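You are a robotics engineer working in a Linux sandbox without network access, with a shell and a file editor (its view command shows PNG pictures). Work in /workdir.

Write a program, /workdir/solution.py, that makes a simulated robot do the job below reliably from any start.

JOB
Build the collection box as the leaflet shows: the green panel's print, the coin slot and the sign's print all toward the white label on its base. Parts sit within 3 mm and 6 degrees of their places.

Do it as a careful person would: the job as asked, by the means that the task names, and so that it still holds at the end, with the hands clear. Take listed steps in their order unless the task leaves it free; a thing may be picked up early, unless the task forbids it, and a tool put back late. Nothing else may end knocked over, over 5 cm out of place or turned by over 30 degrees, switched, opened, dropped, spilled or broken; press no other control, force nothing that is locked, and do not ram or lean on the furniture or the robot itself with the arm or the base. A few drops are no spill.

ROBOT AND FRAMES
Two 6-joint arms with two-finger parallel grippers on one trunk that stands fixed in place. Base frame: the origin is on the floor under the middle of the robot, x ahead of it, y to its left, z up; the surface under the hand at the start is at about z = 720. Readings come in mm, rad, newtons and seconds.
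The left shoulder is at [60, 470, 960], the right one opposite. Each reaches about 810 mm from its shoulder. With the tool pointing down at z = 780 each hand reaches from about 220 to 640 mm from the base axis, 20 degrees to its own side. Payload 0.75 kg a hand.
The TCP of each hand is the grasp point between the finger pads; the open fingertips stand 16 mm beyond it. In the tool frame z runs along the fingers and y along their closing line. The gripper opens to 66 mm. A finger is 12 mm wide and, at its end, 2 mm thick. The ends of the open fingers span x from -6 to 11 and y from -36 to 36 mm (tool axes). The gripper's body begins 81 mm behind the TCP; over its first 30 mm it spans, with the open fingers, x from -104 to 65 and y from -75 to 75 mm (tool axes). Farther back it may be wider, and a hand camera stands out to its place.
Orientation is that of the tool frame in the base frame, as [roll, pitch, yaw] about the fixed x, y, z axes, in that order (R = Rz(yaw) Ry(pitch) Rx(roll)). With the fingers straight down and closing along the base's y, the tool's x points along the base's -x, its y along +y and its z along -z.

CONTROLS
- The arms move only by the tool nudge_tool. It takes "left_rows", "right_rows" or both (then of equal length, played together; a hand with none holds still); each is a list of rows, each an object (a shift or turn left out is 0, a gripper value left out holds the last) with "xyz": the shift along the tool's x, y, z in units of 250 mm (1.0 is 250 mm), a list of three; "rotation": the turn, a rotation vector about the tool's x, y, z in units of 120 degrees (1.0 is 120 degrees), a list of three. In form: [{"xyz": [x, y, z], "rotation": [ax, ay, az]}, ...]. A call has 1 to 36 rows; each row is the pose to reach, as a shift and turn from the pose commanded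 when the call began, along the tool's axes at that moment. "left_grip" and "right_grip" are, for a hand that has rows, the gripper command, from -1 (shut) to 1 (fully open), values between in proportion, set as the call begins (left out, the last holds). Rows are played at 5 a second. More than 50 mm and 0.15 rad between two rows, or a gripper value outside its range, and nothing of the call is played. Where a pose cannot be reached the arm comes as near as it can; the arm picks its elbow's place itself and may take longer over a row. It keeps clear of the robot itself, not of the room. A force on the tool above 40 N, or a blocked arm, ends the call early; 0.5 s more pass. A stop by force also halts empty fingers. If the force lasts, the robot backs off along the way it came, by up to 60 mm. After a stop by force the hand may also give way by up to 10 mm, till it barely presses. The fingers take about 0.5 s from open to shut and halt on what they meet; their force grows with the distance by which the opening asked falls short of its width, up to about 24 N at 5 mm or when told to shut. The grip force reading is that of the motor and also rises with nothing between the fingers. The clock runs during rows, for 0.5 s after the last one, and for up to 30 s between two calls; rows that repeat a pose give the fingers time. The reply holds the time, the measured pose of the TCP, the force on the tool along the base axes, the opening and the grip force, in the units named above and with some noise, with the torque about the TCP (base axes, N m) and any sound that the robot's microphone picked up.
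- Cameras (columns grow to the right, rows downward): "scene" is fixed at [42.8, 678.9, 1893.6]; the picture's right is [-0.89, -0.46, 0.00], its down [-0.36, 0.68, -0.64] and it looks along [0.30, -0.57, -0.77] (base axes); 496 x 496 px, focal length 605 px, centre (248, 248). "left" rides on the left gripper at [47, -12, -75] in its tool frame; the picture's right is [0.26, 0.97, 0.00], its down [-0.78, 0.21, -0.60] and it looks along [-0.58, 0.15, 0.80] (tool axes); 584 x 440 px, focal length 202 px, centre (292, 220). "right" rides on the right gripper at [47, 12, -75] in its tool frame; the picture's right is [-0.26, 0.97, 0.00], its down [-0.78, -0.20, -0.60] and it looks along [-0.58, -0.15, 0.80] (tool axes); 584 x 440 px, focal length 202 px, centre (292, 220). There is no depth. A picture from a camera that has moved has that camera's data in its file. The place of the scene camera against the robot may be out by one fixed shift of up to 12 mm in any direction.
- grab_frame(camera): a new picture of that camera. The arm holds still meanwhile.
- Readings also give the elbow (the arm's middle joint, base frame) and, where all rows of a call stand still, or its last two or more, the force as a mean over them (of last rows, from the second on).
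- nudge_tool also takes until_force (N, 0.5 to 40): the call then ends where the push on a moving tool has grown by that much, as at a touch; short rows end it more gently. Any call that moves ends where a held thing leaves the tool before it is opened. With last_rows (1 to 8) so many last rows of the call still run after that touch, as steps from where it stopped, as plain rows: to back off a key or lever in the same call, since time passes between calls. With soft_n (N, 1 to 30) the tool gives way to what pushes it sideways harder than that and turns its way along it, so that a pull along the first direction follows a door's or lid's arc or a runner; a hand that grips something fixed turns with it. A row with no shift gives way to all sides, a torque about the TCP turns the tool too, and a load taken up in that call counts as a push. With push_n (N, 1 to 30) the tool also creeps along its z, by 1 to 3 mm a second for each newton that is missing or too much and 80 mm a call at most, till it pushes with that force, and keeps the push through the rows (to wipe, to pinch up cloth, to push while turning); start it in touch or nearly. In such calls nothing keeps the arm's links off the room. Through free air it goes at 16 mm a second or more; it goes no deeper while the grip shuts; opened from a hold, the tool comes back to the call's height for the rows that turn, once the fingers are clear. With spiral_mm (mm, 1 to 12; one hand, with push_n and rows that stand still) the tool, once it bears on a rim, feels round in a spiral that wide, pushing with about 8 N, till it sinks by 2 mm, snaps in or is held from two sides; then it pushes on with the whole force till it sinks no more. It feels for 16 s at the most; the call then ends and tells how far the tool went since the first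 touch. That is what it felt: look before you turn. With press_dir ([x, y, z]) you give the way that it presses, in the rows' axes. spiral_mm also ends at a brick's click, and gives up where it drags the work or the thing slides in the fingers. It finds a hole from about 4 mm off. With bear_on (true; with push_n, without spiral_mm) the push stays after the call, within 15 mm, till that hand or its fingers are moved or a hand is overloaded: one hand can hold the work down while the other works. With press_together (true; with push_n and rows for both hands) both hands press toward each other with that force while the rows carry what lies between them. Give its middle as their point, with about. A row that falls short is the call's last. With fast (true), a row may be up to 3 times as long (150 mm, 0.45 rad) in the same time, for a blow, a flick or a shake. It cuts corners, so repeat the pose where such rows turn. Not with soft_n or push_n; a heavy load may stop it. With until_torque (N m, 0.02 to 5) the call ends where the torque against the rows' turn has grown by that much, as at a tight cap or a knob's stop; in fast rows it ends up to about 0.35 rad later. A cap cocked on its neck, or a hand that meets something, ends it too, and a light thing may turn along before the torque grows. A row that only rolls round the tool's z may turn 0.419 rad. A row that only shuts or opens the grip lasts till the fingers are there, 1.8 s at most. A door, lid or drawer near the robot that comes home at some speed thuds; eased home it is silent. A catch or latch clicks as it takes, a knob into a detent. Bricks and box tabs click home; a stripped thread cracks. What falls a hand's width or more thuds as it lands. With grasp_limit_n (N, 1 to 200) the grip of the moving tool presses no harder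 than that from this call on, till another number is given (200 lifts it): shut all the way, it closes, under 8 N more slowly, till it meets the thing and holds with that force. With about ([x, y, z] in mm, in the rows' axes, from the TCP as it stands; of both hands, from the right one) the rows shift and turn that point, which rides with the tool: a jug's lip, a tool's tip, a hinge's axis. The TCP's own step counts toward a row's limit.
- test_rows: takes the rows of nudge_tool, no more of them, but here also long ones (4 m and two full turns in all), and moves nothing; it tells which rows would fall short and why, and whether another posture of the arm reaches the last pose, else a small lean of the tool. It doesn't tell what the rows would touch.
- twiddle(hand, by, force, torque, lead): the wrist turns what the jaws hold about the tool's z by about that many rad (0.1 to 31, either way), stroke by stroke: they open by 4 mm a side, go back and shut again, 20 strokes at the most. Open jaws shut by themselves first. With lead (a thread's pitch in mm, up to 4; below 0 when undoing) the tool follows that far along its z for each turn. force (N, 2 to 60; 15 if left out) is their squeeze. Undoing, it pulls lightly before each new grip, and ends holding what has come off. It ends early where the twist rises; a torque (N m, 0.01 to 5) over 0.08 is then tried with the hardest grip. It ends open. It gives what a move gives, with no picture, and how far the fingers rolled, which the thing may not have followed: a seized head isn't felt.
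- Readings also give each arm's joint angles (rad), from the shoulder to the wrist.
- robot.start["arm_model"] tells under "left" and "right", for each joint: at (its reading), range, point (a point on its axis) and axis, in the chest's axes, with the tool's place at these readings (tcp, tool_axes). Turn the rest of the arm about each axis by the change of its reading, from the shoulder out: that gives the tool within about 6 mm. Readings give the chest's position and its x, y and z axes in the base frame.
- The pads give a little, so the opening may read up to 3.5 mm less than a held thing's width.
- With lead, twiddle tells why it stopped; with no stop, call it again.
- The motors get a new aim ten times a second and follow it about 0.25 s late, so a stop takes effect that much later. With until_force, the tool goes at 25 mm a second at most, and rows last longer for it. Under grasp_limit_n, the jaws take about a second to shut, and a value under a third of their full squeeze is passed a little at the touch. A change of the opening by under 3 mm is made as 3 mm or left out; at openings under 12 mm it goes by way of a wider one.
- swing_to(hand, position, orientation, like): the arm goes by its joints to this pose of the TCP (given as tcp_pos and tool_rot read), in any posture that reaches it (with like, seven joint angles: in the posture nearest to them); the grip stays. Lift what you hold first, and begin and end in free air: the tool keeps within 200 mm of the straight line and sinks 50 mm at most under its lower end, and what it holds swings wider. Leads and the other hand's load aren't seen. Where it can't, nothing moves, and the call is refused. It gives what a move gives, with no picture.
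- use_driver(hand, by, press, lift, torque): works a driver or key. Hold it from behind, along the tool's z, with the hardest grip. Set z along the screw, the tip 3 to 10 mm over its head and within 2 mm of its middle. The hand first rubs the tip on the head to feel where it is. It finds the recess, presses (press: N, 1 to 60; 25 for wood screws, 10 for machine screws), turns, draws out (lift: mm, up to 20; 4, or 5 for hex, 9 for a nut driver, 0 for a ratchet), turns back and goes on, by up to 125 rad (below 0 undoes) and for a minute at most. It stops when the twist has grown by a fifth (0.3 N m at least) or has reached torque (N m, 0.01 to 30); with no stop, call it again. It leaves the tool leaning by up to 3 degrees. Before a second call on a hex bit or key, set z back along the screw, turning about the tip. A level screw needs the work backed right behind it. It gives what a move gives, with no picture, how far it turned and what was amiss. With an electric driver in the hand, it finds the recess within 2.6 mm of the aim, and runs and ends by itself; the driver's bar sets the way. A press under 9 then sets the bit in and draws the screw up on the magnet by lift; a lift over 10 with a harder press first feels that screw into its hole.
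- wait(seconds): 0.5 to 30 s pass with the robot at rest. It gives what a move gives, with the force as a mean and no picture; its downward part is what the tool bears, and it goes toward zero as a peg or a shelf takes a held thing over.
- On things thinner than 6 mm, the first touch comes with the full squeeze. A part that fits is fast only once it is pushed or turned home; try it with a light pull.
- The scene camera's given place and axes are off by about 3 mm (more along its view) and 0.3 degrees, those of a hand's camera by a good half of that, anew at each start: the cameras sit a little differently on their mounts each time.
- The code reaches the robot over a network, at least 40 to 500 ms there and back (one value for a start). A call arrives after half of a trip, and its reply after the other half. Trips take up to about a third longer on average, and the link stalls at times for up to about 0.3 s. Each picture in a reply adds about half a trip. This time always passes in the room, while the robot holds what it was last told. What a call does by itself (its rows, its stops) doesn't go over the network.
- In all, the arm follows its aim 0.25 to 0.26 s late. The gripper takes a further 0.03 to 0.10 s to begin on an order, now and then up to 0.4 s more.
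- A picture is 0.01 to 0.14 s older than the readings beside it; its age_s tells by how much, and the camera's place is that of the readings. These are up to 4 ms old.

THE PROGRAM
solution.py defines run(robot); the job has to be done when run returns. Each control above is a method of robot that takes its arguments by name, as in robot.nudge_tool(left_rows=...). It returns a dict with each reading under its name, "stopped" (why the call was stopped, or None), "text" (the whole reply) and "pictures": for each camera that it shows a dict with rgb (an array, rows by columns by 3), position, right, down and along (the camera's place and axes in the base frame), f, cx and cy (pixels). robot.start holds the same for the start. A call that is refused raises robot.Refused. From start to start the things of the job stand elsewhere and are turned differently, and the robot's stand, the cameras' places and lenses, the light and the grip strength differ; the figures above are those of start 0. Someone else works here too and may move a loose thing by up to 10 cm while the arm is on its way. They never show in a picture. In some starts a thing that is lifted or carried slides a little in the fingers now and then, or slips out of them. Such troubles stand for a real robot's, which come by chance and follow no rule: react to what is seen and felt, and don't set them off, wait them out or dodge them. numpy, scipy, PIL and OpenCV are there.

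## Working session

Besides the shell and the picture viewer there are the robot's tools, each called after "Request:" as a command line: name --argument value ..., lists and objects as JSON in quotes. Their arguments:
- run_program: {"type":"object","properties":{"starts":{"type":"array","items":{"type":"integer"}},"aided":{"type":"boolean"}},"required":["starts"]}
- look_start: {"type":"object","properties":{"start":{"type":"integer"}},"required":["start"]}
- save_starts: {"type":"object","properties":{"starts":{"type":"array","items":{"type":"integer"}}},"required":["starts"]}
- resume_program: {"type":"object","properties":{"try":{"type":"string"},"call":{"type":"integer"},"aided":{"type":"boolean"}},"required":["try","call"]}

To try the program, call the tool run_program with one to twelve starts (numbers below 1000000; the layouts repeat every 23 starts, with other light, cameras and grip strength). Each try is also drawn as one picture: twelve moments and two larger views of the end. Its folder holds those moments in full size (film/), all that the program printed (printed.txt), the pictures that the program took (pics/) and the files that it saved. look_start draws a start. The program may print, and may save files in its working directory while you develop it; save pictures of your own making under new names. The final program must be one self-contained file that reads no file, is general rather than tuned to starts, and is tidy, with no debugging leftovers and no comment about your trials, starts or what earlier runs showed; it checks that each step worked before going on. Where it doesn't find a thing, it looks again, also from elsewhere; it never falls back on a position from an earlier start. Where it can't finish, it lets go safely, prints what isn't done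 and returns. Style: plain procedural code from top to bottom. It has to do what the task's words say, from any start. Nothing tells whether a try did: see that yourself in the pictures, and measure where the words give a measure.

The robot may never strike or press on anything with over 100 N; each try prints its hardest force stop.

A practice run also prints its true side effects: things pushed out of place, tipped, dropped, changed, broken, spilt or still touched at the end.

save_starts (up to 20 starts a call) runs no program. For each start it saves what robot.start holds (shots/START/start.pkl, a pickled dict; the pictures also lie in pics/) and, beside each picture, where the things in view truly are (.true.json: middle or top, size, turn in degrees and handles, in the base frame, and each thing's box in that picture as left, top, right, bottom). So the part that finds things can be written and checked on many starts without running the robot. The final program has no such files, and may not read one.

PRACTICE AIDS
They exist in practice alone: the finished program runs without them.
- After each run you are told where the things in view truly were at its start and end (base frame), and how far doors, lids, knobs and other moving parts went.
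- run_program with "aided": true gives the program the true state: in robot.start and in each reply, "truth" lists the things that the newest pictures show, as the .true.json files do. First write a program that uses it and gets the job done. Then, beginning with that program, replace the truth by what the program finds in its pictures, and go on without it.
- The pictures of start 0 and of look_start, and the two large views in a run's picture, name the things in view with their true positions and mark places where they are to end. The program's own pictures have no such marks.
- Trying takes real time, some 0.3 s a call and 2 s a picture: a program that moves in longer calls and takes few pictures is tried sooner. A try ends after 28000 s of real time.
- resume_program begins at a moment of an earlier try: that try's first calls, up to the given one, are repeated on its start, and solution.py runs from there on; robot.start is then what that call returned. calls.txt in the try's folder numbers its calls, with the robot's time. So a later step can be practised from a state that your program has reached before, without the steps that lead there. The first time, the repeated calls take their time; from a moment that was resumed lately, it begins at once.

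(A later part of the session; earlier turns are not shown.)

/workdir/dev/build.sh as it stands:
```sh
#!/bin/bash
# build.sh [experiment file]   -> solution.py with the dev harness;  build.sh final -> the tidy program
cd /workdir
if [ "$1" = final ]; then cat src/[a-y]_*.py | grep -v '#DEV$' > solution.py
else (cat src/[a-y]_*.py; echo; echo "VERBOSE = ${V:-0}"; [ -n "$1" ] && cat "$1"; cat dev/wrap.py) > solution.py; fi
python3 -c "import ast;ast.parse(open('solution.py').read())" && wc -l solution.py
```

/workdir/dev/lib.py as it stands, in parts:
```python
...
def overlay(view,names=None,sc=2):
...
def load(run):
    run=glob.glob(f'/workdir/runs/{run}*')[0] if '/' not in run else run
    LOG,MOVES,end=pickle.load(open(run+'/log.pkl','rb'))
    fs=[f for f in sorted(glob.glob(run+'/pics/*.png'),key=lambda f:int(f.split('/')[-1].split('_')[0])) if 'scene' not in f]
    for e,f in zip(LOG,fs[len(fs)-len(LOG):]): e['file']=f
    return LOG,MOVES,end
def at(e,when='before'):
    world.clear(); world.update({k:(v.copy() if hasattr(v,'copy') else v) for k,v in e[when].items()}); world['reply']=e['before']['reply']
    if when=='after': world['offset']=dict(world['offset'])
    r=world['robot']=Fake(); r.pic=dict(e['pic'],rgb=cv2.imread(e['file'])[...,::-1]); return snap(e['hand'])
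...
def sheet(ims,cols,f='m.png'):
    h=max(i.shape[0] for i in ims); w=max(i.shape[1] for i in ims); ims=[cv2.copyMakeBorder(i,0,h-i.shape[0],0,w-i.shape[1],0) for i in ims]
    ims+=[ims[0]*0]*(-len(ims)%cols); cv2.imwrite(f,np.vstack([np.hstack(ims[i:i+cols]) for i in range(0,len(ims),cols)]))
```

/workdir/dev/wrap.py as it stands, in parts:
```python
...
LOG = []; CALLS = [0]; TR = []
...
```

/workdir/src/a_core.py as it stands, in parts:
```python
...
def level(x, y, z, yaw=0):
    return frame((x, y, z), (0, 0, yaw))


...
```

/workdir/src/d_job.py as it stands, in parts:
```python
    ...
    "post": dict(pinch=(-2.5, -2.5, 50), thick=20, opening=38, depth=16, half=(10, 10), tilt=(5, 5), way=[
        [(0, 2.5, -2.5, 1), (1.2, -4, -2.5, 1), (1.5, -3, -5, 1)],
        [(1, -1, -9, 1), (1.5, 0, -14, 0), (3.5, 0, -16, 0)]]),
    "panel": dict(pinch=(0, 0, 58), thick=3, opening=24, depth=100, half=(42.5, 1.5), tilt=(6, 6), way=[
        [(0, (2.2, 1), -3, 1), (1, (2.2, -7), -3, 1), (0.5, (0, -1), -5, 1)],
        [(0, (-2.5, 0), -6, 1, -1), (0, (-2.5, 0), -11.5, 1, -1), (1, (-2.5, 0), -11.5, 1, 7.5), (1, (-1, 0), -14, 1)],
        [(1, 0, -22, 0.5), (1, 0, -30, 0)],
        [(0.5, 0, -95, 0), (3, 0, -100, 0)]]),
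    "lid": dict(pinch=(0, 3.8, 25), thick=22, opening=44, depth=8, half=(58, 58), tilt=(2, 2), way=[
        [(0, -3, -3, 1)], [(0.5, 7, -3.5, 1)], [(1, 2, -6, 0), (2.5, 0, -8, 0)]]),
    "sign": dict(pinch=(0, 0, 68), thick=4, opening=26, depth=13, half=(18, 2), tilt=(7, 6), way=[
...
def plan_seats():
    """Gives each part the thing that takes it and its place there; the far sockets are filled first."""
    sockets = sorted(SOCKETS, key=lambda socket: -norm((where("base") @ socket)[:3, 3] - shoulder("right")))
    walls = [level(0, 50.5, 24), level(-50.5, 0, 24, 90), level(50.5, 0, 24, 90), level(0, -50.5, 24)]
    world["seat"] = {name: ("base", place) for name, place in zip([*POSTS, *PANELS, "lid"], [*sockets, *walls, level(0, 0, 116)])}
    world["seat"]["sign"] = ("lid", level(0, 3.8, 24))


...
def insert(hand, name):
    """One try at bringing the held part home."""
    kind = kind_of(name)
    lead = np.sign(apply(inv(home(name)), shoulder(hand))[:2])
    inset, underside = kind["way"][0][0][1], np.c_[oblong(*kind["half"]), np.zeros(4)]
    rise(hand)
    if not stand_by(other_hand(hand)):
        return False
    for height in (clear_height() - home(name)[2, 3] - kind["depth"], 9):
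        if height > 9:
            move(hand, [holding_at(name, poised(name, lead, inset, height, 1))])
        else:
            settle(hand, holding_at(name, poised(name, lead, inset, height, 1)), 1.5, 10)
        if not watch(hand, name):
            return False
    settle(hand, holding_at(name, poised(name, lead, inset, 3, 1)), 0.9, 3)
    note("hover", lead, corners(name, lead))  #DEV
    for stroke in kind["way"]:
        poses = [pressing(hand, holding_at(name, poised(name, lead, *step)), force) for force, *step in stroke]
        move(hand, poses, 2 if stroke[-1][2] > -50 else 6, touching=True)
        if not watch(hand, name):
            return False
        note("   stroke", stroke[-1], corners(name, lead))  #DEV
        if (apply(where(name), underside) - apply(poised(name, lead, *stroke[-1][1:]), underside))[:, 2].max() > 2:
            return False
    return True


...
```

View /workdir/runs/015_start0/film.png

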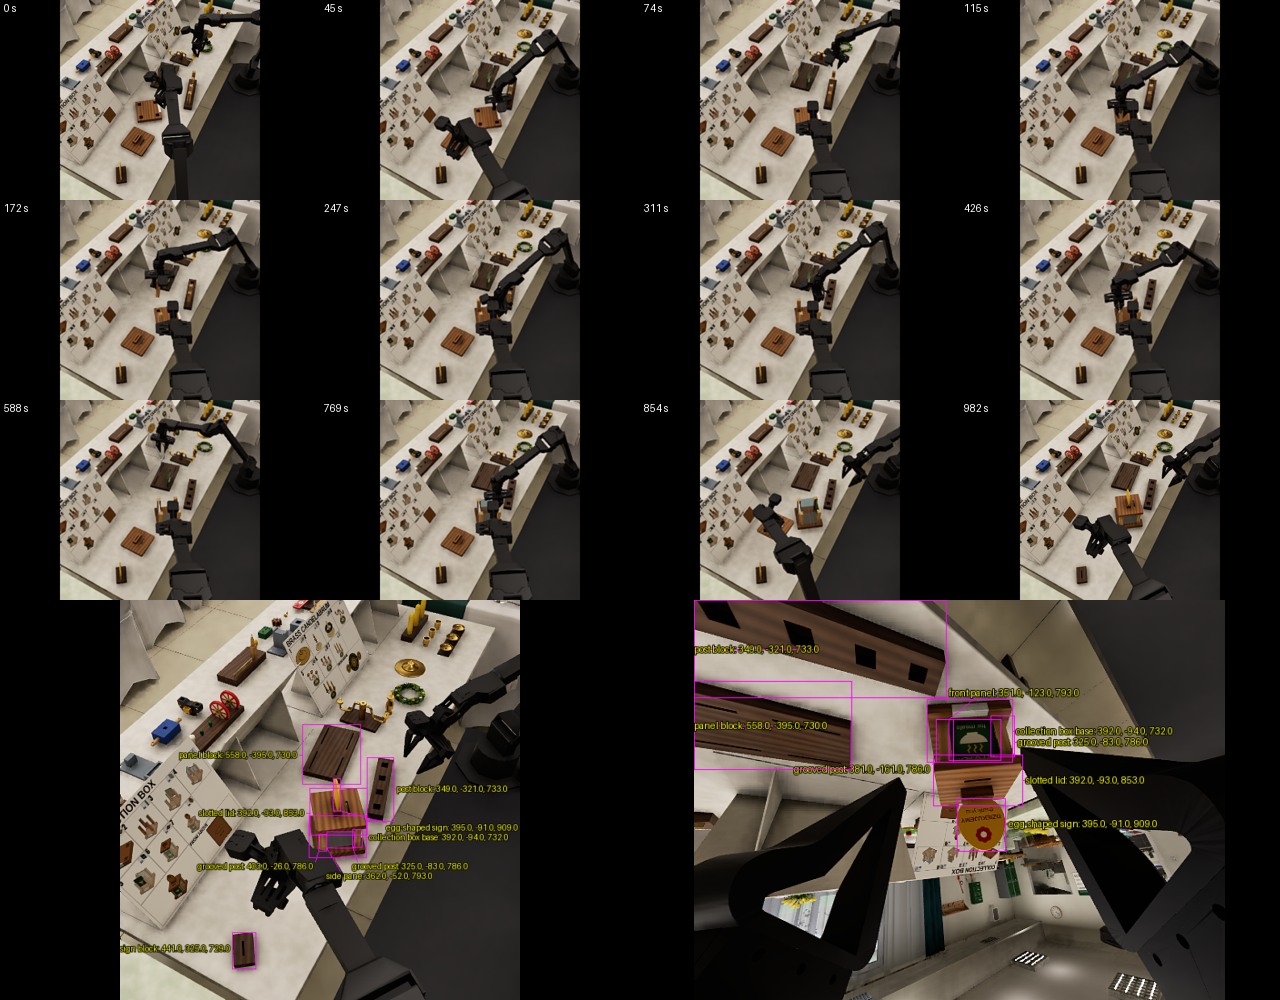

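```bash
cd /workdir; cp -r src dev/src_015; cut -c1-150 runs/015_start0/trace.txt | grep -v " fit " | sed -e 's/ base\[.*//' -e 's/stroke ([^A]*/s /'
```

```text
  2     3 detect base True [533.31 -58.27 720.    -0.    -0.   -49.08]
  2     3 detect lid True [471.3  143.41 720.    -0.     0.   -87.76]
  2     3 detect sign block True [435.46 343.04 719.99  -0.    -0.   128.22]
  5    11 detect post block True [ 353.49 -321.48  720.     -0.     -0.    104.51]
  5    11 detect panel block True [ 558.21 -392.78  720.01    0.      0.    -83.07]
  5    11 drag right [385.   -80.   720.     0.     0.   -52.79] [ 45.3 -65.2  32.  180.   -0.    0. ]
 22    41 gap 13.70
 34    65 post 1 grip [   0.      1.     66.    127.28 -127.28    0.  ] [0.33, 0.25, 0.32, 0.83]
 45    87 gap 19.10
 48    92 in hand [-1.06  0.06  0.06 -0.1   0.78  0.46]
 60   115 hover [1. 1.] A[3.9 1.3 3.9] B[3.8 1.3 5.7] turn[-5.1  5.1  0. ]
 63   119    s A[-0.3 -1.7 -3.8] B[-0.4 -1.9 -2.1] turn[-5.4  4.8 -0.5]
 66   126    s A[ -0.7  -1.6 -16. ] B[ -0.7  -1.7 -16. ] turn[ 0.8 -0.  -0.2]
 72   134 left [-0.24  0.06  0.11] [ 0.13  0.05 -0.03]
 77   146 post 2 grip [  1.   0.  66.   0. 180.   0.] [0.34, 0.35, 0.43, 0.83]
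 89   162 gap 19.10
 92   167 in hand [-0.57  0.38 -0.21  0.04  0.32  0.38]
104   185 hover [-1.  1.] A[3.9 1.8 2.8] B[3.9 1.7 4.6] turn[-4.9 -5.2  0. ]
107   189    s A[ 0.1  0.8 -5.4] B[ 0.1  0.3 -3.6] turn[-5.  -5.2  1.1]
110   195    s A[ -1.1   0.  -16.3] B[ -1.1  -0.1 -16.5] turn[0.1 0.4 0.2]
116   203 left [-0.01 -0.23  0.4 ] [-0.19  0.05 -0.21]
120   208 post 3 grip [   0.      1.     66.    127.28 -127.28    0.  ] [0.37, 0.58, 0.69, 0.84]
131   231 gap 19.20
134   236 in hand [ 0.15  0.99  0.84  0.29 -0.66 -0.89]
144   253 hover [ 1. -1.] A[2.8 1.8 2.7] B[2.7 1.8 4.4] turn[ 4.9  5.  -0. ]
147   256    s A[ 0.8  0.6 -4.7] B[ 0.7  0.7 -2.8] turn[ 5.6  5.3 -0.7]
150   263    s A[  0.6  -2.5 -15.9] B[  0.6  -2.5 -15.9] turn[-0.6  0.  -0.2]
156   272 left [-0.53 -0.04 -0.11] [0.14 0.32 0.62]
160   278 post 4 grip [  1.   0.  66.   0. 180.   0.] [0.4, 0.6, 0.75, 0.86]
169   290 gap 19.10
172   295 in hand [ 0.27 -0.08 -0.11  0.06  0.03  0.45]
182   312 hover [-1. -1.] A[2.7 2.  2.4] B[2.6 1.8 4.2] turn[ 5.  -5.2 -0.1]
185   316    s A[ 0.2  0.3 -6.8] B[-0.   0.2 -3.7] turn[ 5.1 -9.  -0. ]
188   323    s A[ -1.6  -0.6 -16.2] B[ -1.6  -0.6 -16.4] turn[-0.2  0.6  0.1]
194   331 left [-0.77  0.23  0.49] [ 0.56  0.05 -0.91]
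195   331 back panel grip [  3.5   0.   74.    0.  180.    0. ] [0.32, 0.36, 0.43, 0.38]
204   348 gap 1.90
207   353 in hand [ 0.46  0.52  1.83  0.27 -0.11  0.04]
221   371 hover [ 1. -1.] A[ 2.4 -1.4  0.4] B[ 1.9 -1.6  9. ] turn[ 5.6  5.8 -0.1]
224   375    s A[ 0.5 -0.3 -4.9] B[ 0.  -1.2  4.2] turn[6.8 6.2 0.2]
227   382    s A[ -0.    0.5 -11.5] B[-0.6 -0.9 -1.5] turn[5.5 6.8 0.6]
241   400 hover [ 1. -1.] A[2.7 2.9 5.8] B[ 2.3  2.4 14.9] turn[ 6.5  6.1 -0. ]
244   404    s A[ 0.6 -1.9 -6.1] B[ 0.  -2.4  3.8] turn[ 6.5  6.7 -0.1]
247   411    s A[ -3.9  -1.1 -13.8] B[-4.1 -1.4 -7.3] turn[ 5.7  4.4 -0. ]
250   417    s A[ -5.1  -2.  -31.6] B[ -5.3  -2.1 -36.5] turn[ 0.4 -3.3  0.1]
253   423    s A[  -2.4   -0.2 -103.6] B[  -2.5   -0.5 -101.7] turn[1.3 1.3 0.2]
259   431 left [-0.    0.48  1.25] [ 0.44 -0.04  0.22]
260   431 first pane grip [  3.5   0.   74.    0.  180.    0. ] [0.62, 0.48, 0.61, 0.82]
269   447 gap 1.90
272   452 in hand [ 0.87 -0.95  0.6  -0.96  0.04  0.15]
285   471 hover [-1. -1.] A[2.8 0.8 2.9] B[ 2.3  0.6 11.8] turn[ 6.  -6.   0.2]
288   475    s A[ 3.1 -2.2 -6.1] B[ 2.5 -2.9  3.5] turn[ 6.  -6.5 -0.2]
291   481    s A[  0.4   0.2 -10.2] B[-0.1 -0.7 -1.2] turn[ 5.7 -6.1 -0.3]
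302   495 hover [-1. -1.] A[3.3 0.7 2.7] B[ 2.8  0.3 12. ] turn[ 5.8 -6.2  0.1]
305   499    s A[-0.4 -0.4 -6.1] B[-0.8 -1.2  1.7] turn[ 6.2 -5.3 -0.3]
308   506    s A[  0.4  -0.1 -10.7] B[-0.2 -0.8 -1.1] turn[ 5.6 -6.5 -0.2]
322   524 hover [-1. -1.] A[ 3.1 -0.3  4.6] B[ 2.6 -0.7 13.8] turn[ 5.7 -6.2  0.1]
325   528    s A[-0.8 -0.2 -4.5] B[-1.1 -0.5  3.4] turn[ 6.2 -5.3  0.1]
328   534    s A[  0.9   0.6 -10. ] B[ 0.3  0.1 -0.4] turn[ 5.6 -6.4 -0.1]
341   551 hover [-1. -1.] A[1.2 0.5 2.6] B[ 0.8  0.1 11. ] turn[ 5.8 -5.7  0.1]
344   555    s A[ 0.3 -1.7 -4.6] B[-0.  -2.3  3. ] turn[ 6.1 -5.2 -0.2]
347   561    s A[  1.    1.2 -14.4] B[ 0.2  0.2 -3.2] turn[ 6.2 -7.6 -0.2]
350   567    s A[ -1.7  -0.2 -28.8] B[ -1.7  -0.5 -30.9] turn[ 0.   1.4 -0.2]
353   573    s A[  0.2   0.5 -98.8] B[  0.2  -0.1 -99.1] turn[ 0.1  0.2 -0.4]
359   581 left [ 0.02 -1.15 -1.14] [-0.14 -0.79 -0.28]
360   581 second pane grip [  3.5   0.   74.    0.  180.    0. ] [0.33, 0.56, 0.71, 0.41]
372   602 gap 1.90
375   607 in hand [ 1.52  0.15  1.24 -0.17 -0.16 -0.07]
386   623 hover [-1. -1.] A[2.6 0.7 2.5] B[ 2.2  0.1 11.3] turn[ 6.  -6.  -0.1]
389   627    s A[ 0.1 -1.8 -7.8] B[-0.4 -2.   1.2] turn[ 6.1 -6.1  0.1]
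392   633    s A[  0.5  -0.4 -11.3] B[ 0.  -1.  -2.1] turn[ 5.5 -6.3 -0.1]
404   649 hover [-1. -1.] A[1.9 0.5 3.4] B[ 1.4  0.2 12. ] turn[ 6.  -5.8  0.1]
407   653    s A[-0.3  0.2 -8.3] B[-0.8 -0.8  0.9] turn[ 5.8 -6.2 -0.3]
410   660    s A[  0.2  -0.4 -13.3] B[-0.3 -0.7 -3.7] turn[ 5.1 -6.5  0. ]
413   665    s A[ -1.3   0.8 -31.5] B[ -1.3   0.8 -32. ] turn[0.7 0.4 0. ]
416   671    s A[ -0.1   0.9 -99. ] B[ -0.1   0.1 -98.2] turn[ 0.1 -0.5 -0.5]
422   679 left [0.   0.5  2.01] [ 0.37 -0.06 -0.38]
426   684 print front panel 0.91 650
426   684 front panel grip [  3.5   0.   74.    0.  180.    0. ] [0.62, 0.67, 0.86, 0.82]
439   704 gap 1.90
442   709 in hand [ 0.97  0.51  1.76 -0.1  -0.34  0.13]
452   722 hover [ 1. -1.] A[2.  0.5 3.1] B[ 1.6  0.6 11.9] turn[ 6.1  5.9 -0.4]
455   726    s A[ 2.2 -2.6 -6.9] B[ 1.6 -2.3  3. ] turn[ 5.8  6.7 -0.5]
458   733    s A[-2.7  0.2 -9.7] B[-2.8  0.  -5.4] turn[ 5.4  2.9 -0.1]
469   747 hover [ 1. -1.] A[1.9 0.8 3.6] B[ 1.5  0.1 11.9] turn[5.7 5.7 0.2]
472   751    s A[ 1.6 -4.  -7. ] B[ 1.1 -4.4  2.3] turn[ 5.7  6.3 -0.1]
475   758    s A[  2.   -1.8 -14.6] B[ 1.4 -2.  -4.9] turn[ 5.1  6.6 -0.1]
478   764    s A[ -2.   -2.2 -32.1] B[ -2.   -2.2 -33.8] turn[ 0.4 -1.2 -0. ]
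481   769    s A[ -4.6  -0.2 -94.2] B[  -4.9   -0.3 -101.8] turn[-0.5 -5.1  0. ]
491   784 hover [ 1. -1.] A[2.1 1.1 3.7] B[ 1.6  0.8 12.6] turn[ 6.1  6.  -0.1]
494   788    s A[ 1.5 -3.  -6. ] B[ 0.9 -3.5  3.5] turn[5.5 6.4 0. ]
497   795    s A[  1.1  -2.2 -16.5] B[ 0.4 -2.7 -6.3] turn[ 5.7  6.9 -0. ]
500   800    s A[ -1.5  -2.3 -31.1] B[ -1.5  -1.6 -31.6] turn[-0.6 -0.3 -0.4]
503   806    s A[   0.1   -0.  -100. ] B[  0.1  -0.9 -99.9] turn[0.  0.1 0.6]
509   814 left [ 0.   -0.09 -2.29] [ 0.16  0.08 -0.03]
512   824 lid grip [ -2.75   3.8   41.15   0.   158.     0.  ] [0.45, 0.33, 0.3, 0.69]
527   849 gap 21.80
530   854 in hand [-0.21  0.99  0.97  0.11 -0.04 -0.24]
544   873 hover [-1.  1.] A[-2.7 -3.   3.6] B[-2.8 -3.1  7.6] turn[-2. -2.  0.]
547   875    s A[-2.9 -3.2 -3.3] B[-2.9 -3.6  0.6] turn[-1.7 -2.   0.2]
550   879    s A[ 5.1  1.1 -4.5] B[ 5.   0.4 -0.3] turn[-1.6 -2.1  0.3]
553   884    s A[ 0.8 -1.3 -9.4] B[ 0.8 -1.6 -8.9] turn[ 0.1 -0.3  0.2]
559   892 left [ 0.65  0.46 -1.38] [0.16 0.18 0.06]
563   898 print sign 0.30 650
563   898 sign grip [-11.03   0.    80.11 173.87  -0.    46.59] [0.12, 0.05, 0.03, 0.56]
572   914 gap 3.00
575   919 in hand [ 1.12 -0.31  0.47  0.65 -0.64 -0.35]
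589   946 hover [-1.  1.] A[ 5.   2.8 -0. ] B[4.7 2.5 4.3] turn[-6.3 -6.8 -0. ]
592   949    s A[ 3.8 -1.5 -3.7] B[ 3.7 -1.5 -0.1] turn[-6.6 -5.7 -0.3]
595   954    s A[-0.6 -0.5 -7.7] B[-0.9 -0.7 -3.1] turn[-5.5 -7.3 -0.1]
598   961    s A[ -3.   -0.9 -14.1] B[ -3.   -1.  -14.9] turn[0.3 1.2 0.1]
604   970 left [-0.26  0.48 -1.26] [0.66 0.16 0.63]
606   981 END cpu 55.77 {'left': array([ 0.4, -1. ,  1.1, -0.4, -1.4, -3.9]), 'right': array([-1. ,  0.1, -0.5,  2.2,  2. , -1. ])}
```

```bash
cd /workdir && cat > dev/ed.py <<'E'
A,B,C,D=['/workdir/src/%s.py'%x for x in ('a_core','b_vision','c_motion','d_job')]
def sub(f,a,b,n=1):
    s=open(f).read(); assert a in s,(f,a); open(f,'w').write(s.replace(a,b,n))
def between(f,a,b,new):
    s=open(f).read(); i=s.index(a); j=s.index(b,i) if b else len(s); open(f,'w').write(s[:i]+new+s[j:])
E
cd dev && python3 - <<'E'
from ed import *
sub(D,"(1.5, -3, -5, 1)],","(1.5, -3, -6, 0.7)],")
sub(D,"[(1, -1, -9, 1), (1.5","[(1, -1, -10, 0.5), (1.5")
sub(D,"(1, (-2.5, 0), -11.5, 1, 7.5), (1, (-1, 0), -14, 1)],","(1, (-2.5, -7), -11, 1, 5), (0.5, (-1, -1), -11, 0.5)],")
sub(D,"[(1, 0, -22, 0.5), (1, 0, -30, 0)],\n        [(0.5, 0, -95, 0), (3, 0, -100, 0)]","[(0.5, 0, -18, 0), (0.5, 0, -95, 0), (2.5, 0, -100, 0)]")
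sub(D,"depth=8, half","depth=9, half"); sub(D,"(2.5, 0, -8, 0)","(2.5, 0, -9, 0)"); sub(D,"level(0, 0, 116)","level(0, 0, 115)"); sub(D,"level(0, 3.8, 24))","level(0, 3.8, 23.5))")
sub(D,".max() > 2:",".max() > 2 - 0.04 * stroke[-1][2]:")
sub(D,"2 if stroke[-1][2] > -50 else 6","2 if stroke[-1][2] > -50 else 5")
E
cat > sm.py <<'E'
# short summary of runs: sm.py 016
import sys,glob,re
for f in sorted(glob.glob('/workdir/runs/%s*/trace.txt'%sys.argv[1]),key=lambda f:int(f.split('start')[1].split('/')[0])):
    out=[];cur=''
    for l in open(f):
        w=l.split()
        if len(w)<3: continue
        t=' '.join(w[2:])
        if ' grip ' in t: out.append('| %s@%s'%(t.split(' grip')[0].replace('post ','p').replace(' panel','').replace(' pane',''),w[0]))
        elif t.startswith('hover'): out.append('h')
        elif t.startswith('stroke'): out[-1]+='.'
        elif t.startswith('detect') and 'False' in t: out.append('NO-'+t.split(' False')[0][7:].replace(' ','')+'@'+w[0])
        elif t.startswith('detect') and int(w[0])>12: out.append('refound-'+t.split(' True')[0][7:].replace(' ','')+'@'+w[0])
        elif t.startswith('drag'): out.append('drag-'+w[3][0])
        elif t.startswith('gap') and not any(abs(float(w[3])-g)<.6 for g in (13.7,19.2,1.9,21.8,3)): out.append('GAP%s@%s'%(w[3],w[0]))
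        elif t.startswith('print'): out.append('pr'+w[-2])
        elif t.startswith('REPLY'): out.append('{%s %s}'%(w[0],t[17:90]))
        elif t.startswith('!'): out.append('%s@%s'%(t[:60],w[0]))
        elif 'Error' in l: out.append(l[:100])
        elif t.startswith('END'): out.append('END@%s'%w[0])
    print(f.split('/')[-2],' '.join(out))
E
./build.sh; python3 sm.py 015
```

```text
1162 solution.py
015_start0 drag-r | p1@34 h.. | p2@77 h.. | p3@120 h.. | p4@160 h.. | back@195 h.. h.... | first@260 h.. h.. h.. h.... | second@360 h.. h.... pr0.91 | front@426 h.. h.... h.... | lid@512 h... pr0.30 | sign@563 h... END@606
```

Request:
run_program --starts '[4,9,11,12,16,22]'

```text
start 4: the program ran to its end; ended at 1043 s after 631 calls; force stops 0; side effects: alms lid is still touched; picture: runs/016_start4/film.png
truly, at the start (base frame, mm): collection box base middle [520.0, -5.0, 732.0], turned -77.0 degrees; grooved post middle [386.0, -238.0, 784.0], turned 100.0 degrees; grooved post middle [397.0, -297.0, 784.0], turned -170.0 degrees; grooved post middle [408.0, -356.0, 784.0], turned 100.0 degrees; grooved post middle [418.0, -415.0, 784.0], turned 10.0 degrees; front panel middle [514.0, -283.0, 775.0], turned -91.0 degrees; side pane middle [513.0, -407.0, 775.0], turned -91.0 degrees; back panel middle [604.0, -284.0, 775.0], turned -91.0 degrees; side pane middle [598.0, -408.0, 775.0], turned -91.0 degrees; slotted lid middle [576.0, 192.0, 738.0], turned -93.0 degrees; egg-shaped sign middle [409.0, 363.0, 776.0], turned -59.0 degrees; post block middle [402.0, -327.0, 733.0], turned -80.0 degrees; panel block middle [556.0, -345.0, 730.0], turned -91.0 degrees; cross arm middle [540.0, -550.0, 771.0], turned 0.0 degrees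; branch stand middle [540.0, -550.0, 759.0], turned -90.0 degrees; candelabrum stem middle [470.0, -635.0, 772.0], turned -90.0 degrees
truly, at the end (base frame, mm): collection box base middle [366.0, -70.0, 732.0], turned -77.0 degrees; grooved post middle [330.0, -127.0, 786.0], turned 13.0 degrees; grooved post middle [309.0, -34.0, 786.0], turned -77.0 degrees; grooved post middle [424.0, -105.0, 786.0], turned 103.0 degrees; grooved post middle [402.0, -12.0, 786.0], turned -167.0 degrees; front panel middle [317.0, -81.0, 793.0], turned -77.0 degrees; side pane middle [355.0, -20.0, 793.0], turned 13.0 degrees; back panel middle [415.0, -58.0, 793.0], turned -77.0 degrees; side pane middle [378.0, -119.0, 793.0], turned 14.0 degrees; slotted lid middle [364.0, -67.0, 893.0], turned -77.0 degrees; egg-shaped sign middle [409.0, 363.0, 776.0], turned -59.0 degrees; post block middle [399.0, -328.0, 733.0], turned -79.0 degrees; panel block middle [553.0, -346.0, 730.0], turned -90.0 degrees
Not done: lid, sign

start 9: the program ran to its end; ended at 858 s after 534 calls; force stops 0; side effects: none; picture: runs/016_start9/film.png
truly, at the start (base frame, mm): collection box base middle [506.0, -67.0, 732.0], turned -120.0 degrees; grooved post middle [408.0, -222.0, 784.0], turned 84.0 degrees; grooved post middle [402.0, -282.0, 784.0], turned 174.0 degrees; grooved post middle [397.0, -342.0, 784.0], turned 84.0 degrees; grooved post middle [391.0, -401.0, 784.0], turned -6.0 degrees; front panel middle [496.0, -335.0, 775.0], turned -90.0 degrees; side pane middle [496.0, -459.0, 775.0], turned -90.0 degrees; back panel middle [586.0, -335.0, 775.0], turned -90.0 degrees; side pane middle [582.0, -459.0, 775.0], turned -90.0 degrees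; slotted lid middle [395.0, 119.0, 738.0], turned -91.0 degrees; egg-shaped sign middle [422.0, 307.0, 776.0], turned -116.0 degrees; post block middle [399.0, -312.0, 733.0], turned -96.0 degrees; panel block middle [539.0, -397.0, 730.0], turned -90.0 degrees; cross arm middle [540.0, -600.0, 771.0], turned 0.0 degrees; sign block middle [424.0, 305.0, 729.0], turned -116.0 degrees; branch stand middle [540.0, -600.0, 759.0], turned -90.0 degrees
truly, at the end (base frame, mm): collection box base middle [354.0, -88.0, 732.0], turned -125.0 degrees; grooved post middle [287.0, -100.0, 786.0], turned -35.0 degrees; grooved post middle [366.0, -155.0, 786.0], turned 55.0 degrees; grooved post middle [342.0, -21.0, 786.0], turned -124.0 degrees; grooved post middle [421.0, -76.0, 786.0], turned 145.0 degrees; front panel middle [313.0, -59.0, 793.0], turned -125.0 degrees; back panel middle [395.0, -117.0, 793.0], turned -125.0 degrees; side pane middle [326.0, -130.0, 793.0], turned -35.0 degrees; slotted lid middle [355.0, -89.0, 854.0], turned -125.0 degrees; egg-shaped sign middle [423.0, 318.0, 776.0], turned -119.0 degrees; sign block middle [426.0, 315.0, 729.0], turned -119.0 degrees; post block middle [394.0, -315.0, 733.0], turned -96.0 degrees; collection box leaflet middle [760.0, 176.0, 853.0], turned -88.0 degrees; panel block middle [534.0, -398.0, 730.0], turned -90.0 degrees; dried flower palm middle [470.0, 771.0, 775.0], turned -90.0 degrees; water jug middle [750.0, 530.0, 832.0], turned 180.0 degrees
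Not done: sign

start 11: the program ran to its end; ended at 681 s after 485 calls; force stops 0; side effects: alms front is still touched; picture: runs/016_start11/film.png
truly, at the start (base frame, mm): collection box base middle [411.0, -66.0, 732.0], turned -106.0 degrees; grooved post middle [361.0, -297.0, 784.0], turned 91.0 degrees; grooved post middle [362.0, -357.0, 784.0], turned -179.0 degrees; grooved post middle [363.0, -417.0, 784.0], turned 91.0 degrees; grooved post middle [363.0, -477.0, 784.0], turned 1.0 degrees; front panel middle [452.0, -297.0, 775.0], turned -77.0 degrees; side pane middle [481.0, -417.0, 775.0], turned -77.0 degrees; back panel middle [539.0, -276.0, 775.0], turned -77.0 degrees; side pane middle [564.0, -398.0, 775.0], turned -77.0 degrees; slotted lid middle [493.0, 122.0, 738.0], turned -79.0 degrees; egg-shaped sign middle [468.0, 308.0, 776.0], turned -79.0 degrees; post block middle [362.0, -387.0, 733.0], turned -89.0 degrees; cross arm middle [490.0, -600.0, 771.0], turned 0.0 degrees; panel block middle [508.0, -347.0, 730.0], turned -77.0 degrees; branch stand middle [490.0, -600.0, 759.0], turned -90.0 degrees; candelabrum stem middle [420.0, -685.0, 772.0], turned -90.0 degrees
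truly, at the end (base frame, mm): collection box base middle [357.0, -73.0, 732.0], turned -112.0 degrees; grooved post middle [294.0, -100.0, 786.0], turned -22.0 degrees; grooved post middle [384.0, -136.0, 786.0], turned 68.0 degrees; grooved post middle [331.0, -11.0, 786.0], turned -111.0 degrees; grooved post middle [420.0, -47.0, 786.0], turned 158.0 degrees; front panel middle [302.0, -56.0, 889.0], turned -112.0 degrees; side pane middle [376.0, -27.0, 793.0], turned -22.0 degrees; back panel middle [404.0, -92.0, 793.0], turned -112.0 degrees; side pane middle [338.0, -120.0, 793.0], turned -21.0 degrees; slotted lid middle [493.0, 122.0, 738.0], turned -79.0 degrees; egg-shaped sign middle [468.0, 308.0, 776.0], turned -79.0 degrees; sign block middle [471.0, 309.0, 729.0], turned -79.0 degrees; post block middle [359.0, -390.0, 733.0], turned -89.0 degrees; panel block middle [508.0, -347.0, 730.0], turned -77.0 degrees
Not done: front panel, lid, sign

start 12: the program ran to its end; ended at 103 s after 66 calls; force stops 0; side effects: alms post0 is still touched; picture: runs/016_start12/film.png
truly, at the start (base frame, mm): collection box base middle [534.0, -26.0, 732.0], turned -97.0 degrees; grooved post middle [435.0, -224.0, 784.0], turned 82.0 degrees; grooved post middle [427.0, -283.0, 784.0], turned 172.0 degrees; grooved post middle [419.0, -343.0, 784.0], turned 82.0 degrees; grooved post middle [411.0, -402.0, 784.0], turned -8.0 degrees; front panel middle [529.0, -244.0, 775.0], turned -84.0 degrees; side pane middle [541.0, -367.0, 775.0], turned -84.0 degrees; back panel middle [619.0, -235.0, 775.0], turned -84.0 degrees; side pane middle [626.0, -359.0, 775.0], turned -84.0 degrees; slotted lid middle [515.0, 164.0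, 738.0], turned -105.0 degrees; egg-shaped sign middle [380.0, 334.0, 776.0], turned -84.0 degrees; post block middle [423.0, -313.0, 733.0], turned -98.0 degrees; panel block middle [578.0, -301.0, 730.0], turned -84.0 degrees
truly, at the end (base frame, mm): collection box base middle [366.0, -61.0, 732.0], turned -99.0 degrees; grooved post middle [425.0, -20.0, 813.0], turned 171.0 degrees; grooved post middle [425.0, -284.0, 784.0], turned 173.0 degrees; grooved post middle [417.0, -344.0, 784.0], turned 83.0 degrees; grooved post middle [410.0, -404.0, 784.0], turned -7.0 degrees; front panel middle [529.0, -244.0, 775.0], turned -84.0 degrees; side pane middle [541.0, -367.0, 775.0], turned -84.0 degrees; back panel middle [619.0, -235.0, 775.0], turned -84.0 degrees; side pane middle [626.0, -359.0, 775.0], turned -84.0 degrees; slotted lid middle [515.0, 164.0, 738.0], turned -105.0 degrees; egg-shaped sign middle [380.0, 334.0, 776.0], turned -84.0 degrees; post block middle [421.0, -314.0, 733.0], turned -97.0 degrees; sign block middle [383.0, 334.0, 729.0], turned -84.0 degrees; panel block middle [578.0, -301.0, 730.0], turned -84.0 degrees; rooster cart leaflet middle [771.0, -220.0, 853.0], turned 90.0 degrees; collection box leaflet middle [769.0, 230.0, 853.0], turned -90.0 degrees
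  stopped = play(hand, in_short_steps(hand, aims + aims[-1:]), opening)
  File "solution.py", line 608, in play
    world["reply"] = world["robot"].nudge_tool(**{hand + "_rows": rows}, **options)
                     ~~~~~~~~~~~~~~~~~~~~~~~~~^^^^^^^^^^^^^^^^^^^^^^^^^^^^^^^^^^^^^
  File "solution.py", line 1116, in g
    r = f(**k); CALLS[0] += 1
           ~~~~~~~~~~~~^^
Refused: row 8 steps farther than a row can; nothing moved

start 16: the program ran to its end; ended at 379 s after 218 calls; force stops 0; side effects: alms post1 is still touched; picture: runs/016_start16/film.png
truly, at the start (base frame, mm): collection box base middle [519.0, -84.0, 732.0], turned -53.0 degrees; grooved post middle [417.0, -284.0, 784.0], turned 60.0 degrees; grooved post middle [387.0, -337.0, 784.0], turned 150.0 degrees; grooved post middle [357.0, -389.0, 784.0], turned 60.0 degrees; grooved post middle [328.0, -441.0, 784.0], turned -30.0 degrees; front panel middle [527.0, -277.0, 775.0], turned -95.0 degrees; side pane middle [517.0, -400.0, 775.0], turned -95.0 degrees; back panel middle [617.0, -285.0, 775.0], turned -95.0 degrees; side pane middle [602.0, -408.0, 775.0], turned -95.0 degrees; slotted lid middle [443.0, 130.0, 738.0], turned -60.0 degrees; egg-shaped sign middle [522.0, 294.0, 776.0], turned -116.0 degrees; post block middle [372.0, -363.0, 733.0], turned -120.0 degrees; cross arm middle [540.0, -600.0, 771.0], turned 0.0 degrees; panel block middle [565.0, -342.0, 730.0], turned -95.0 degrees; branch stand middle [540.0, -600.0, 759.0], turned -90.0 degrees; candelabrum stem middle [470.0, -685.0, 772.0], turned -90.0 degrees
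truly, at the end (base frame, mm): collection box base middle [359.0, -83.0, 732.0], turned -52.0 degrees; grooved post middle [416.0, -284.0, 784.0], turned 60.0 degrees; grooved post middle [293.0, -77.0, 813.0], turned -52.0 degrees; grooved post middle [426.0, -90.0, 786.0], turned 128.0 degrees; grooved post middle [367.0, -15.0, 786.0], turned -142.0 degrees; front panel middle [527.0, -277.0, 775.0], turned -95.0 degrees; side pane middle [517.0, -400.0, 775.0], turned -95.0 degrees; back panel middle [617.0, -285.0, 775.0], turned -95.0 degrees; side pane middle [602.0, -408.0, 775.0], turned -95.0 degrees; slotted lid middle [443.0, 130.0, 738.0], turned -60.0 degrees; egg-shaped sign middle [522.0, 294.0, 776.0], turned -116.0 degrees; post block middle [371.0, -362.0, 733.0], turned -120.0 degrees; sign block middle [524.0, 293.0, 729.0], turned -116.0 degrees; panel block middle [565.0, -342.0, 730.0], turned -95.0 degrees
Not done: post 3, post 4, back panel, first pane, second pane, front panel, lid, sign

start 22: the program ran to its end; ended at 20 s after 9 calls; force stops 0; side effects: none; picture: runs/016_start22/film.png
truly, at the start (base frame, mm): collection box base middle [475.0, -14.0, 732.0], turned -107.0 degrees; grooved post middle [372.0, -205.0, 784.0], turned 108.0 degrees; grooved post middle [391.0, -262.0, 784.0], turned -162.0 degrees; grooved post middle [410.0, -319.0, 784.0], turned 108.0 degrees; grooved post middle [429.0, -376.0, 784.0], turned 18.0 degrees; front panel middle [512.0, -268.0, 775.0], turned -91.0 degrees; side pane middle [510.0, -392.0, 775.0], turned -91.0 degrees; back panel middle [602.0, -269.0, 775.0], turned -91.0 degrees; side pane middle [596.0, -393.0, 775.0], turned -91.0 degrees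; slotted lid middle [559.0, 188.0, 738.0], turned -98.0 degrees; egg-shaped sign middle [599.0, 326.0, 776.0], turned -77.0 degrees; post block middle [400.0, -291.0, 733.0], turned -72.0 degrees; panel block middle [554.0, -331.0, 730.0], turned -91.0 degrees; cross arm middle [540.0, -550.0, 771.0], turned 0.0 degrees; branch stand middle [540.0, -550.0, 759.0], turned -90.0 degrees; candelabrum stem middle [470.0, -635.0, 772.0], turned -90.0 degrees
truly, at the end (base frame, mm): collection box base middle [475.0, -14.0, 732.0], turned -107.0 degrees; grooved post middle [372.0, -205.0, 784.0], turned 108.0 degrees; grooved post middle [391.0, -262.0, 784.0], turned -162.0 degrees; grooved post middle [410.0, -319.0, 784.0], turned 108.0 degrees; grooved post middle [429.0, -376.0, 784.0], turned 18.0 degrees; front panel middle [512.0, -268.0, 775.0], turned -91.0 degrees; side pane middle [510.0, -392.0, 775.0], turned -91.0 degrees; back panel middle [602.0, -269.0, 775.0], turned -91.0 degrees; side pane middle [596.0, -393.0, 775.0], turned -91.0 degrees; slotted lid middle [559.0, 188.0, 738.0], turned -98.0 degrees; egg-shaped sign middle [599.0, 326.0, 776.0], turned -77.0 degrees; post block middle [400.0, -291.0, 733.0], turned -72.0 degrees; panel block middle [554.0, -331.0, 730.0], turned -91.0 degrees; cross arm middle [540.0, -550.0, 771.0], turned 0.0 degrees; sign block middle [601.0, 326.0, 729.0], turned -77.0 degrees; branch stand middle [540.0, -550.0, 759.0], turned -90.0 degrees
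Not done: post 1, post 2, post 3, post 4, back panel, first pane, second pane, front panel, lid, sign
```

```bash
cd /workdir/dev && python3 sm.py 016
```

```text
016_start4 drag-r NO-base@17 NO-base@19 NO-base@21 refound-base@23 drag-r | p1@50 h.. | p2@95 h. h.. | p3@157 h.. | p4@199 h.. | back@240 h.. h.. h... | first@323 h.. h... | second@392 h... pr0.87 | front@440 h. h. h... | lid@517 NO-base@534 NO-base@536 NO-base@538 NO-base@540 NO-base@542 NO-base@544 NO-base@546 NO-base@548 NO-base@550 NO-base@552 NO-base@554 NO-base@556 NO-base@558 NO-base@560 NO-base@562 NO-base@564 NO-base@566 NO-base@568 NO-base@570 NO-base@572 NO-base@574 NO-base@576 NO-base@578 NO-base@580 NO-base@582 NO-base@584 NO-base@586 NO-base@588 NO-base@590 NO-base@592 NO-base@594 NO-base@596 NO-base@598 NO-base@600 NO-base@602 NO-base@604 NO-base@606 NO-base@608 NO-base@610 NO-base@612 NO-base@618 NO-base@620 NO-base@622 NO-base@624 NO-base@626 END@631
016_start9 drag-r | p1@34 h.. | p2@77 h.. | p3@121 h.. | p4@162 h. h.. | back@217 h... | first@261 h... | second@306 h. h... pr0.92 | front@371 h. h... | lid@433 h.. h. h... pr0.34 | sign@522 pr0.31 | sign@526 pr0.29 | sign@530 pr0.30 | sign@534 END@534
016_start11 NO-base@2 NO-base@4 drag-r | p1@34 h.. | p2@74 h.. | p3@112 h. h. h.. | p4@182 h.. | back@218 h.. h.. h... | first@299 h... | second@343 h... pr0.88 | front@388 h. NO-base@435 NO-base@437 NO-base@439 NO-base@441 NO-base@443 NO-base@445 NO-base@447 NO-base@449 NO-base@451 NO-base@453 h h END@485
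016_start12 NO-panelblock@5 NO-panelblock@7 NO-panelblock@9 drag-r | p1@33 h.. END@65
016_start16 drag-r drag-r | p1@48 | p1@60 h.. | p2@101 h.. | p3@140 h h. h END@218
016_start22 NO-signblock@2 NO-signblock@4 NO-signblock@6 NO-signblock@8 END@9
```

```bash
cd /workdir/dev && cut -c1-140 ../runs/016_start4/trace.txt | sed -n '7,20p'; echo; cut -c1-170 ../runs/016_start4/trace.txt | awk '$1>=528 && $1<=538'; echo; cut -c1-170 ../runs/016_start11/trace.txt | awk '$1>=414 && $1<=436'; cat > mm.py <<'E'
# mm.py scale cols run:call[b|r] ...
from lib import *
import sys
sc=float(sys.argv[1]); ims=[]; L={}
for a in sys.argv[3:]:
    r,a,*crop=a.split(':'); LOG=L.setdefault(r,None) or load(r)[0]; L[r]=LOG
    c=int(a.rstrip('br')); e=min(LOG,key=lambda e:abs(e['call']-c)); v=at(e,'before' if a[-1]=='b' or 'fitted' not in e else 'fitted')
    im=overlay(v,['none'] if a[-1]=='r' else None,sc)
    if crop: x0,y0,x1,y1=[int(int(k)*sc) for k in crop[0].split(',')]; im=im[y0:y1,x0:x1].copy()
    cv2.putText(im,r[4:]+' '+str(e['call'])+e['hand'][0],(3,14),0,.5,(0,255,255)); ims.append(im)
sheet(ims,int(sys.argv[2]))
E
python3 mm.py 0.85 4 016_start4:17b 016_start4:19b 016_start4:21b 016_start4:534b 016_start11:2b 016_start11:4b 016_start11:435b 016_start12:5b 016_start12:9b 016_start22:2b 016_start22:4b 016_start22:8b
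```

```text
  5    10 fit r base=0.92(21.2)
  5    10 drag right [365.   -50.   720.     0.     0.   -77.34] [ 50.7 -65.2  32.    0.  180.    0. ]
  7    19 fit r base=0.95(6.8)
 12    25 fit r base=0.15(4.1)
 17    32 fit r base=0.16(3.8)
 17    32 detect base False 
 19    38 detect base False 
 21    40 detect base False 
 23    44 detect base True [429.99  -4.39 720.01  -0.     0.   -76.58]
 23    44 fit r base=0.94(0.1)
 23    44 drag right [365.   -50.   720.     0.     0.   -76.58] [ 50.7 -65.2  32.    0.  180.    0. ]
 25    50 fit r base=0.95(4.4)
 28    54 fit r base=0.94(3.9)
 33    60 fit r base=0.88(1.3)

528   835 fit l lid=0.94(1.5)
528   835 in hand [-0.86  0.82 -0.28  0.17  0.01  0.13]
530   836 fit r base=0.85(0.1)
533   841 fit r base=0.79(0.3) p1=0.33(0.3) p2=0.66(0.5) p3=0.56(0.3) p4=0.82(0.6) col 0.13/1.0
534   841 fit r base=0.70(7.5) col 0.14/1.0
534   841 detect base False 
536   846 detect base False 
538   850 detect base False 

414   584 fit l base=0.77(1.0) p1=0.69(1.9) p2=0.85(0.4) p3=0.75(2.1) p4=0.74(1.5) col 0.70/0.2
414   584 fit r front panel=0.74(0.9) base=0.86(0.7) p1=0.88(0.8) p2=0.86(0.6) p3=0.84(0.8) p4=0.87(0.7)
414   584 fit r front panel=0.72(1.1) base=0.86(0.7) p1=0.88(0.8) p2=0.86(0.6) p3=0.84(0.7) p4=0.86(0.7)
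414   584 fit l front panel=0.80(0.5) base=0.79(0.1) p1=0.59(0.1) p2=0.85(0.1) p3=0.79(0.0) p4=0.76(0.1)
414   584 fit l front panel=0.83(0.6) base=0.79(0.1) p1=0.59(0.1) p2=0.85(0.1) p3=0.81(0.1) p4=0.76(0.1)
418   587 fit l base=0.75(0.1) p1=0.68(0.6) p2=0.89(0.2) p3=0.62(0.6) p4=0.76(0.3) col 0.77/0.2
418   587 fit r front panel=0.69(0.7) base=0.88(0.2) p1=0.85(0.4) p2=0.78(0.2) p3=0.91(0.6) p4=0.88(0.3)
418   587 fit r front panel=0.67(2.8) base=0.88(0.2) p1=0.85(0.4) p2=0.78(0.1) p3=0.91(0.6) p4=0.88(0.3)
418   587 fit l front panel=0.87(0.8) base=0.75(0.1) p1=0.62(0.1) p2=0.89(0.0) p3=0.67(0.1) p4=0.76(0.0)
422   593 hover [ 1. -1.] A[0.6 0.8 2.7] B[ 0.2  0.5 11. ] turn[ 5.9  5.6 -0.1] base[ 352.8  -66.5 -111. ]
425   597 fit l base=0.76(0.2) p1=0.68(0.1) p2=0.87(0.1) p3=0.43(0.5) p4=0.65(0.6) col 0.79/0.0
425   597 fit r front panel=0.72(1.0) base=0.89(0.9) p1=0.84(0.8) p2=0.77(1.0) p3=0.89(0.5) p4=0.85(0.8)
425   597 fit r front panel=0.74(1.4) base=0.89(0.9) p1=0.84(0.8) p2=0.77(1.0) p3=0.89(0.5) p4=0.85(0.8)
425   597 fit l front panel=0.69(0.9) base=0.76(0.0) p1=0.62(0.1) p2=0.87(0.1) p3=0.64(0.1) p4=0.67(0.1)
425   597 fit l front panel=0.73(2.3) base=0.76(0.0) p1=0.62(0.1) p2=0.87(0.1) p3=0.65(0.1) p4=0.67(0.1)
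425   597    stroke (0.5, (0, -1), -5, 1) A[ 2.3 -2.9 -6. ] B[ 1.5 -3.1  5.6] turn[ 6.   7.8 -0.2] base[ 352.7  -66.6 -110.9]
428   603 fit l base=0.71(0.4) p1=0.72(0.1) p2=0.87(0.3) p3=0.65(0.8) p4=0.58(0.3) col 0.68/0.2
431   607 fit l base=0.71(0.7) col 0.73/0.5
434   608 fit l base=0.73(0.5) p1=0.65(1.0) p2=0.85(0.3) p3=0.75(0.7) p4=0.78(0.6) col 0.67/0.2
435   608 fit l base=0.75(0.1) col 0.67/0.5
435   608 detect base False 
```

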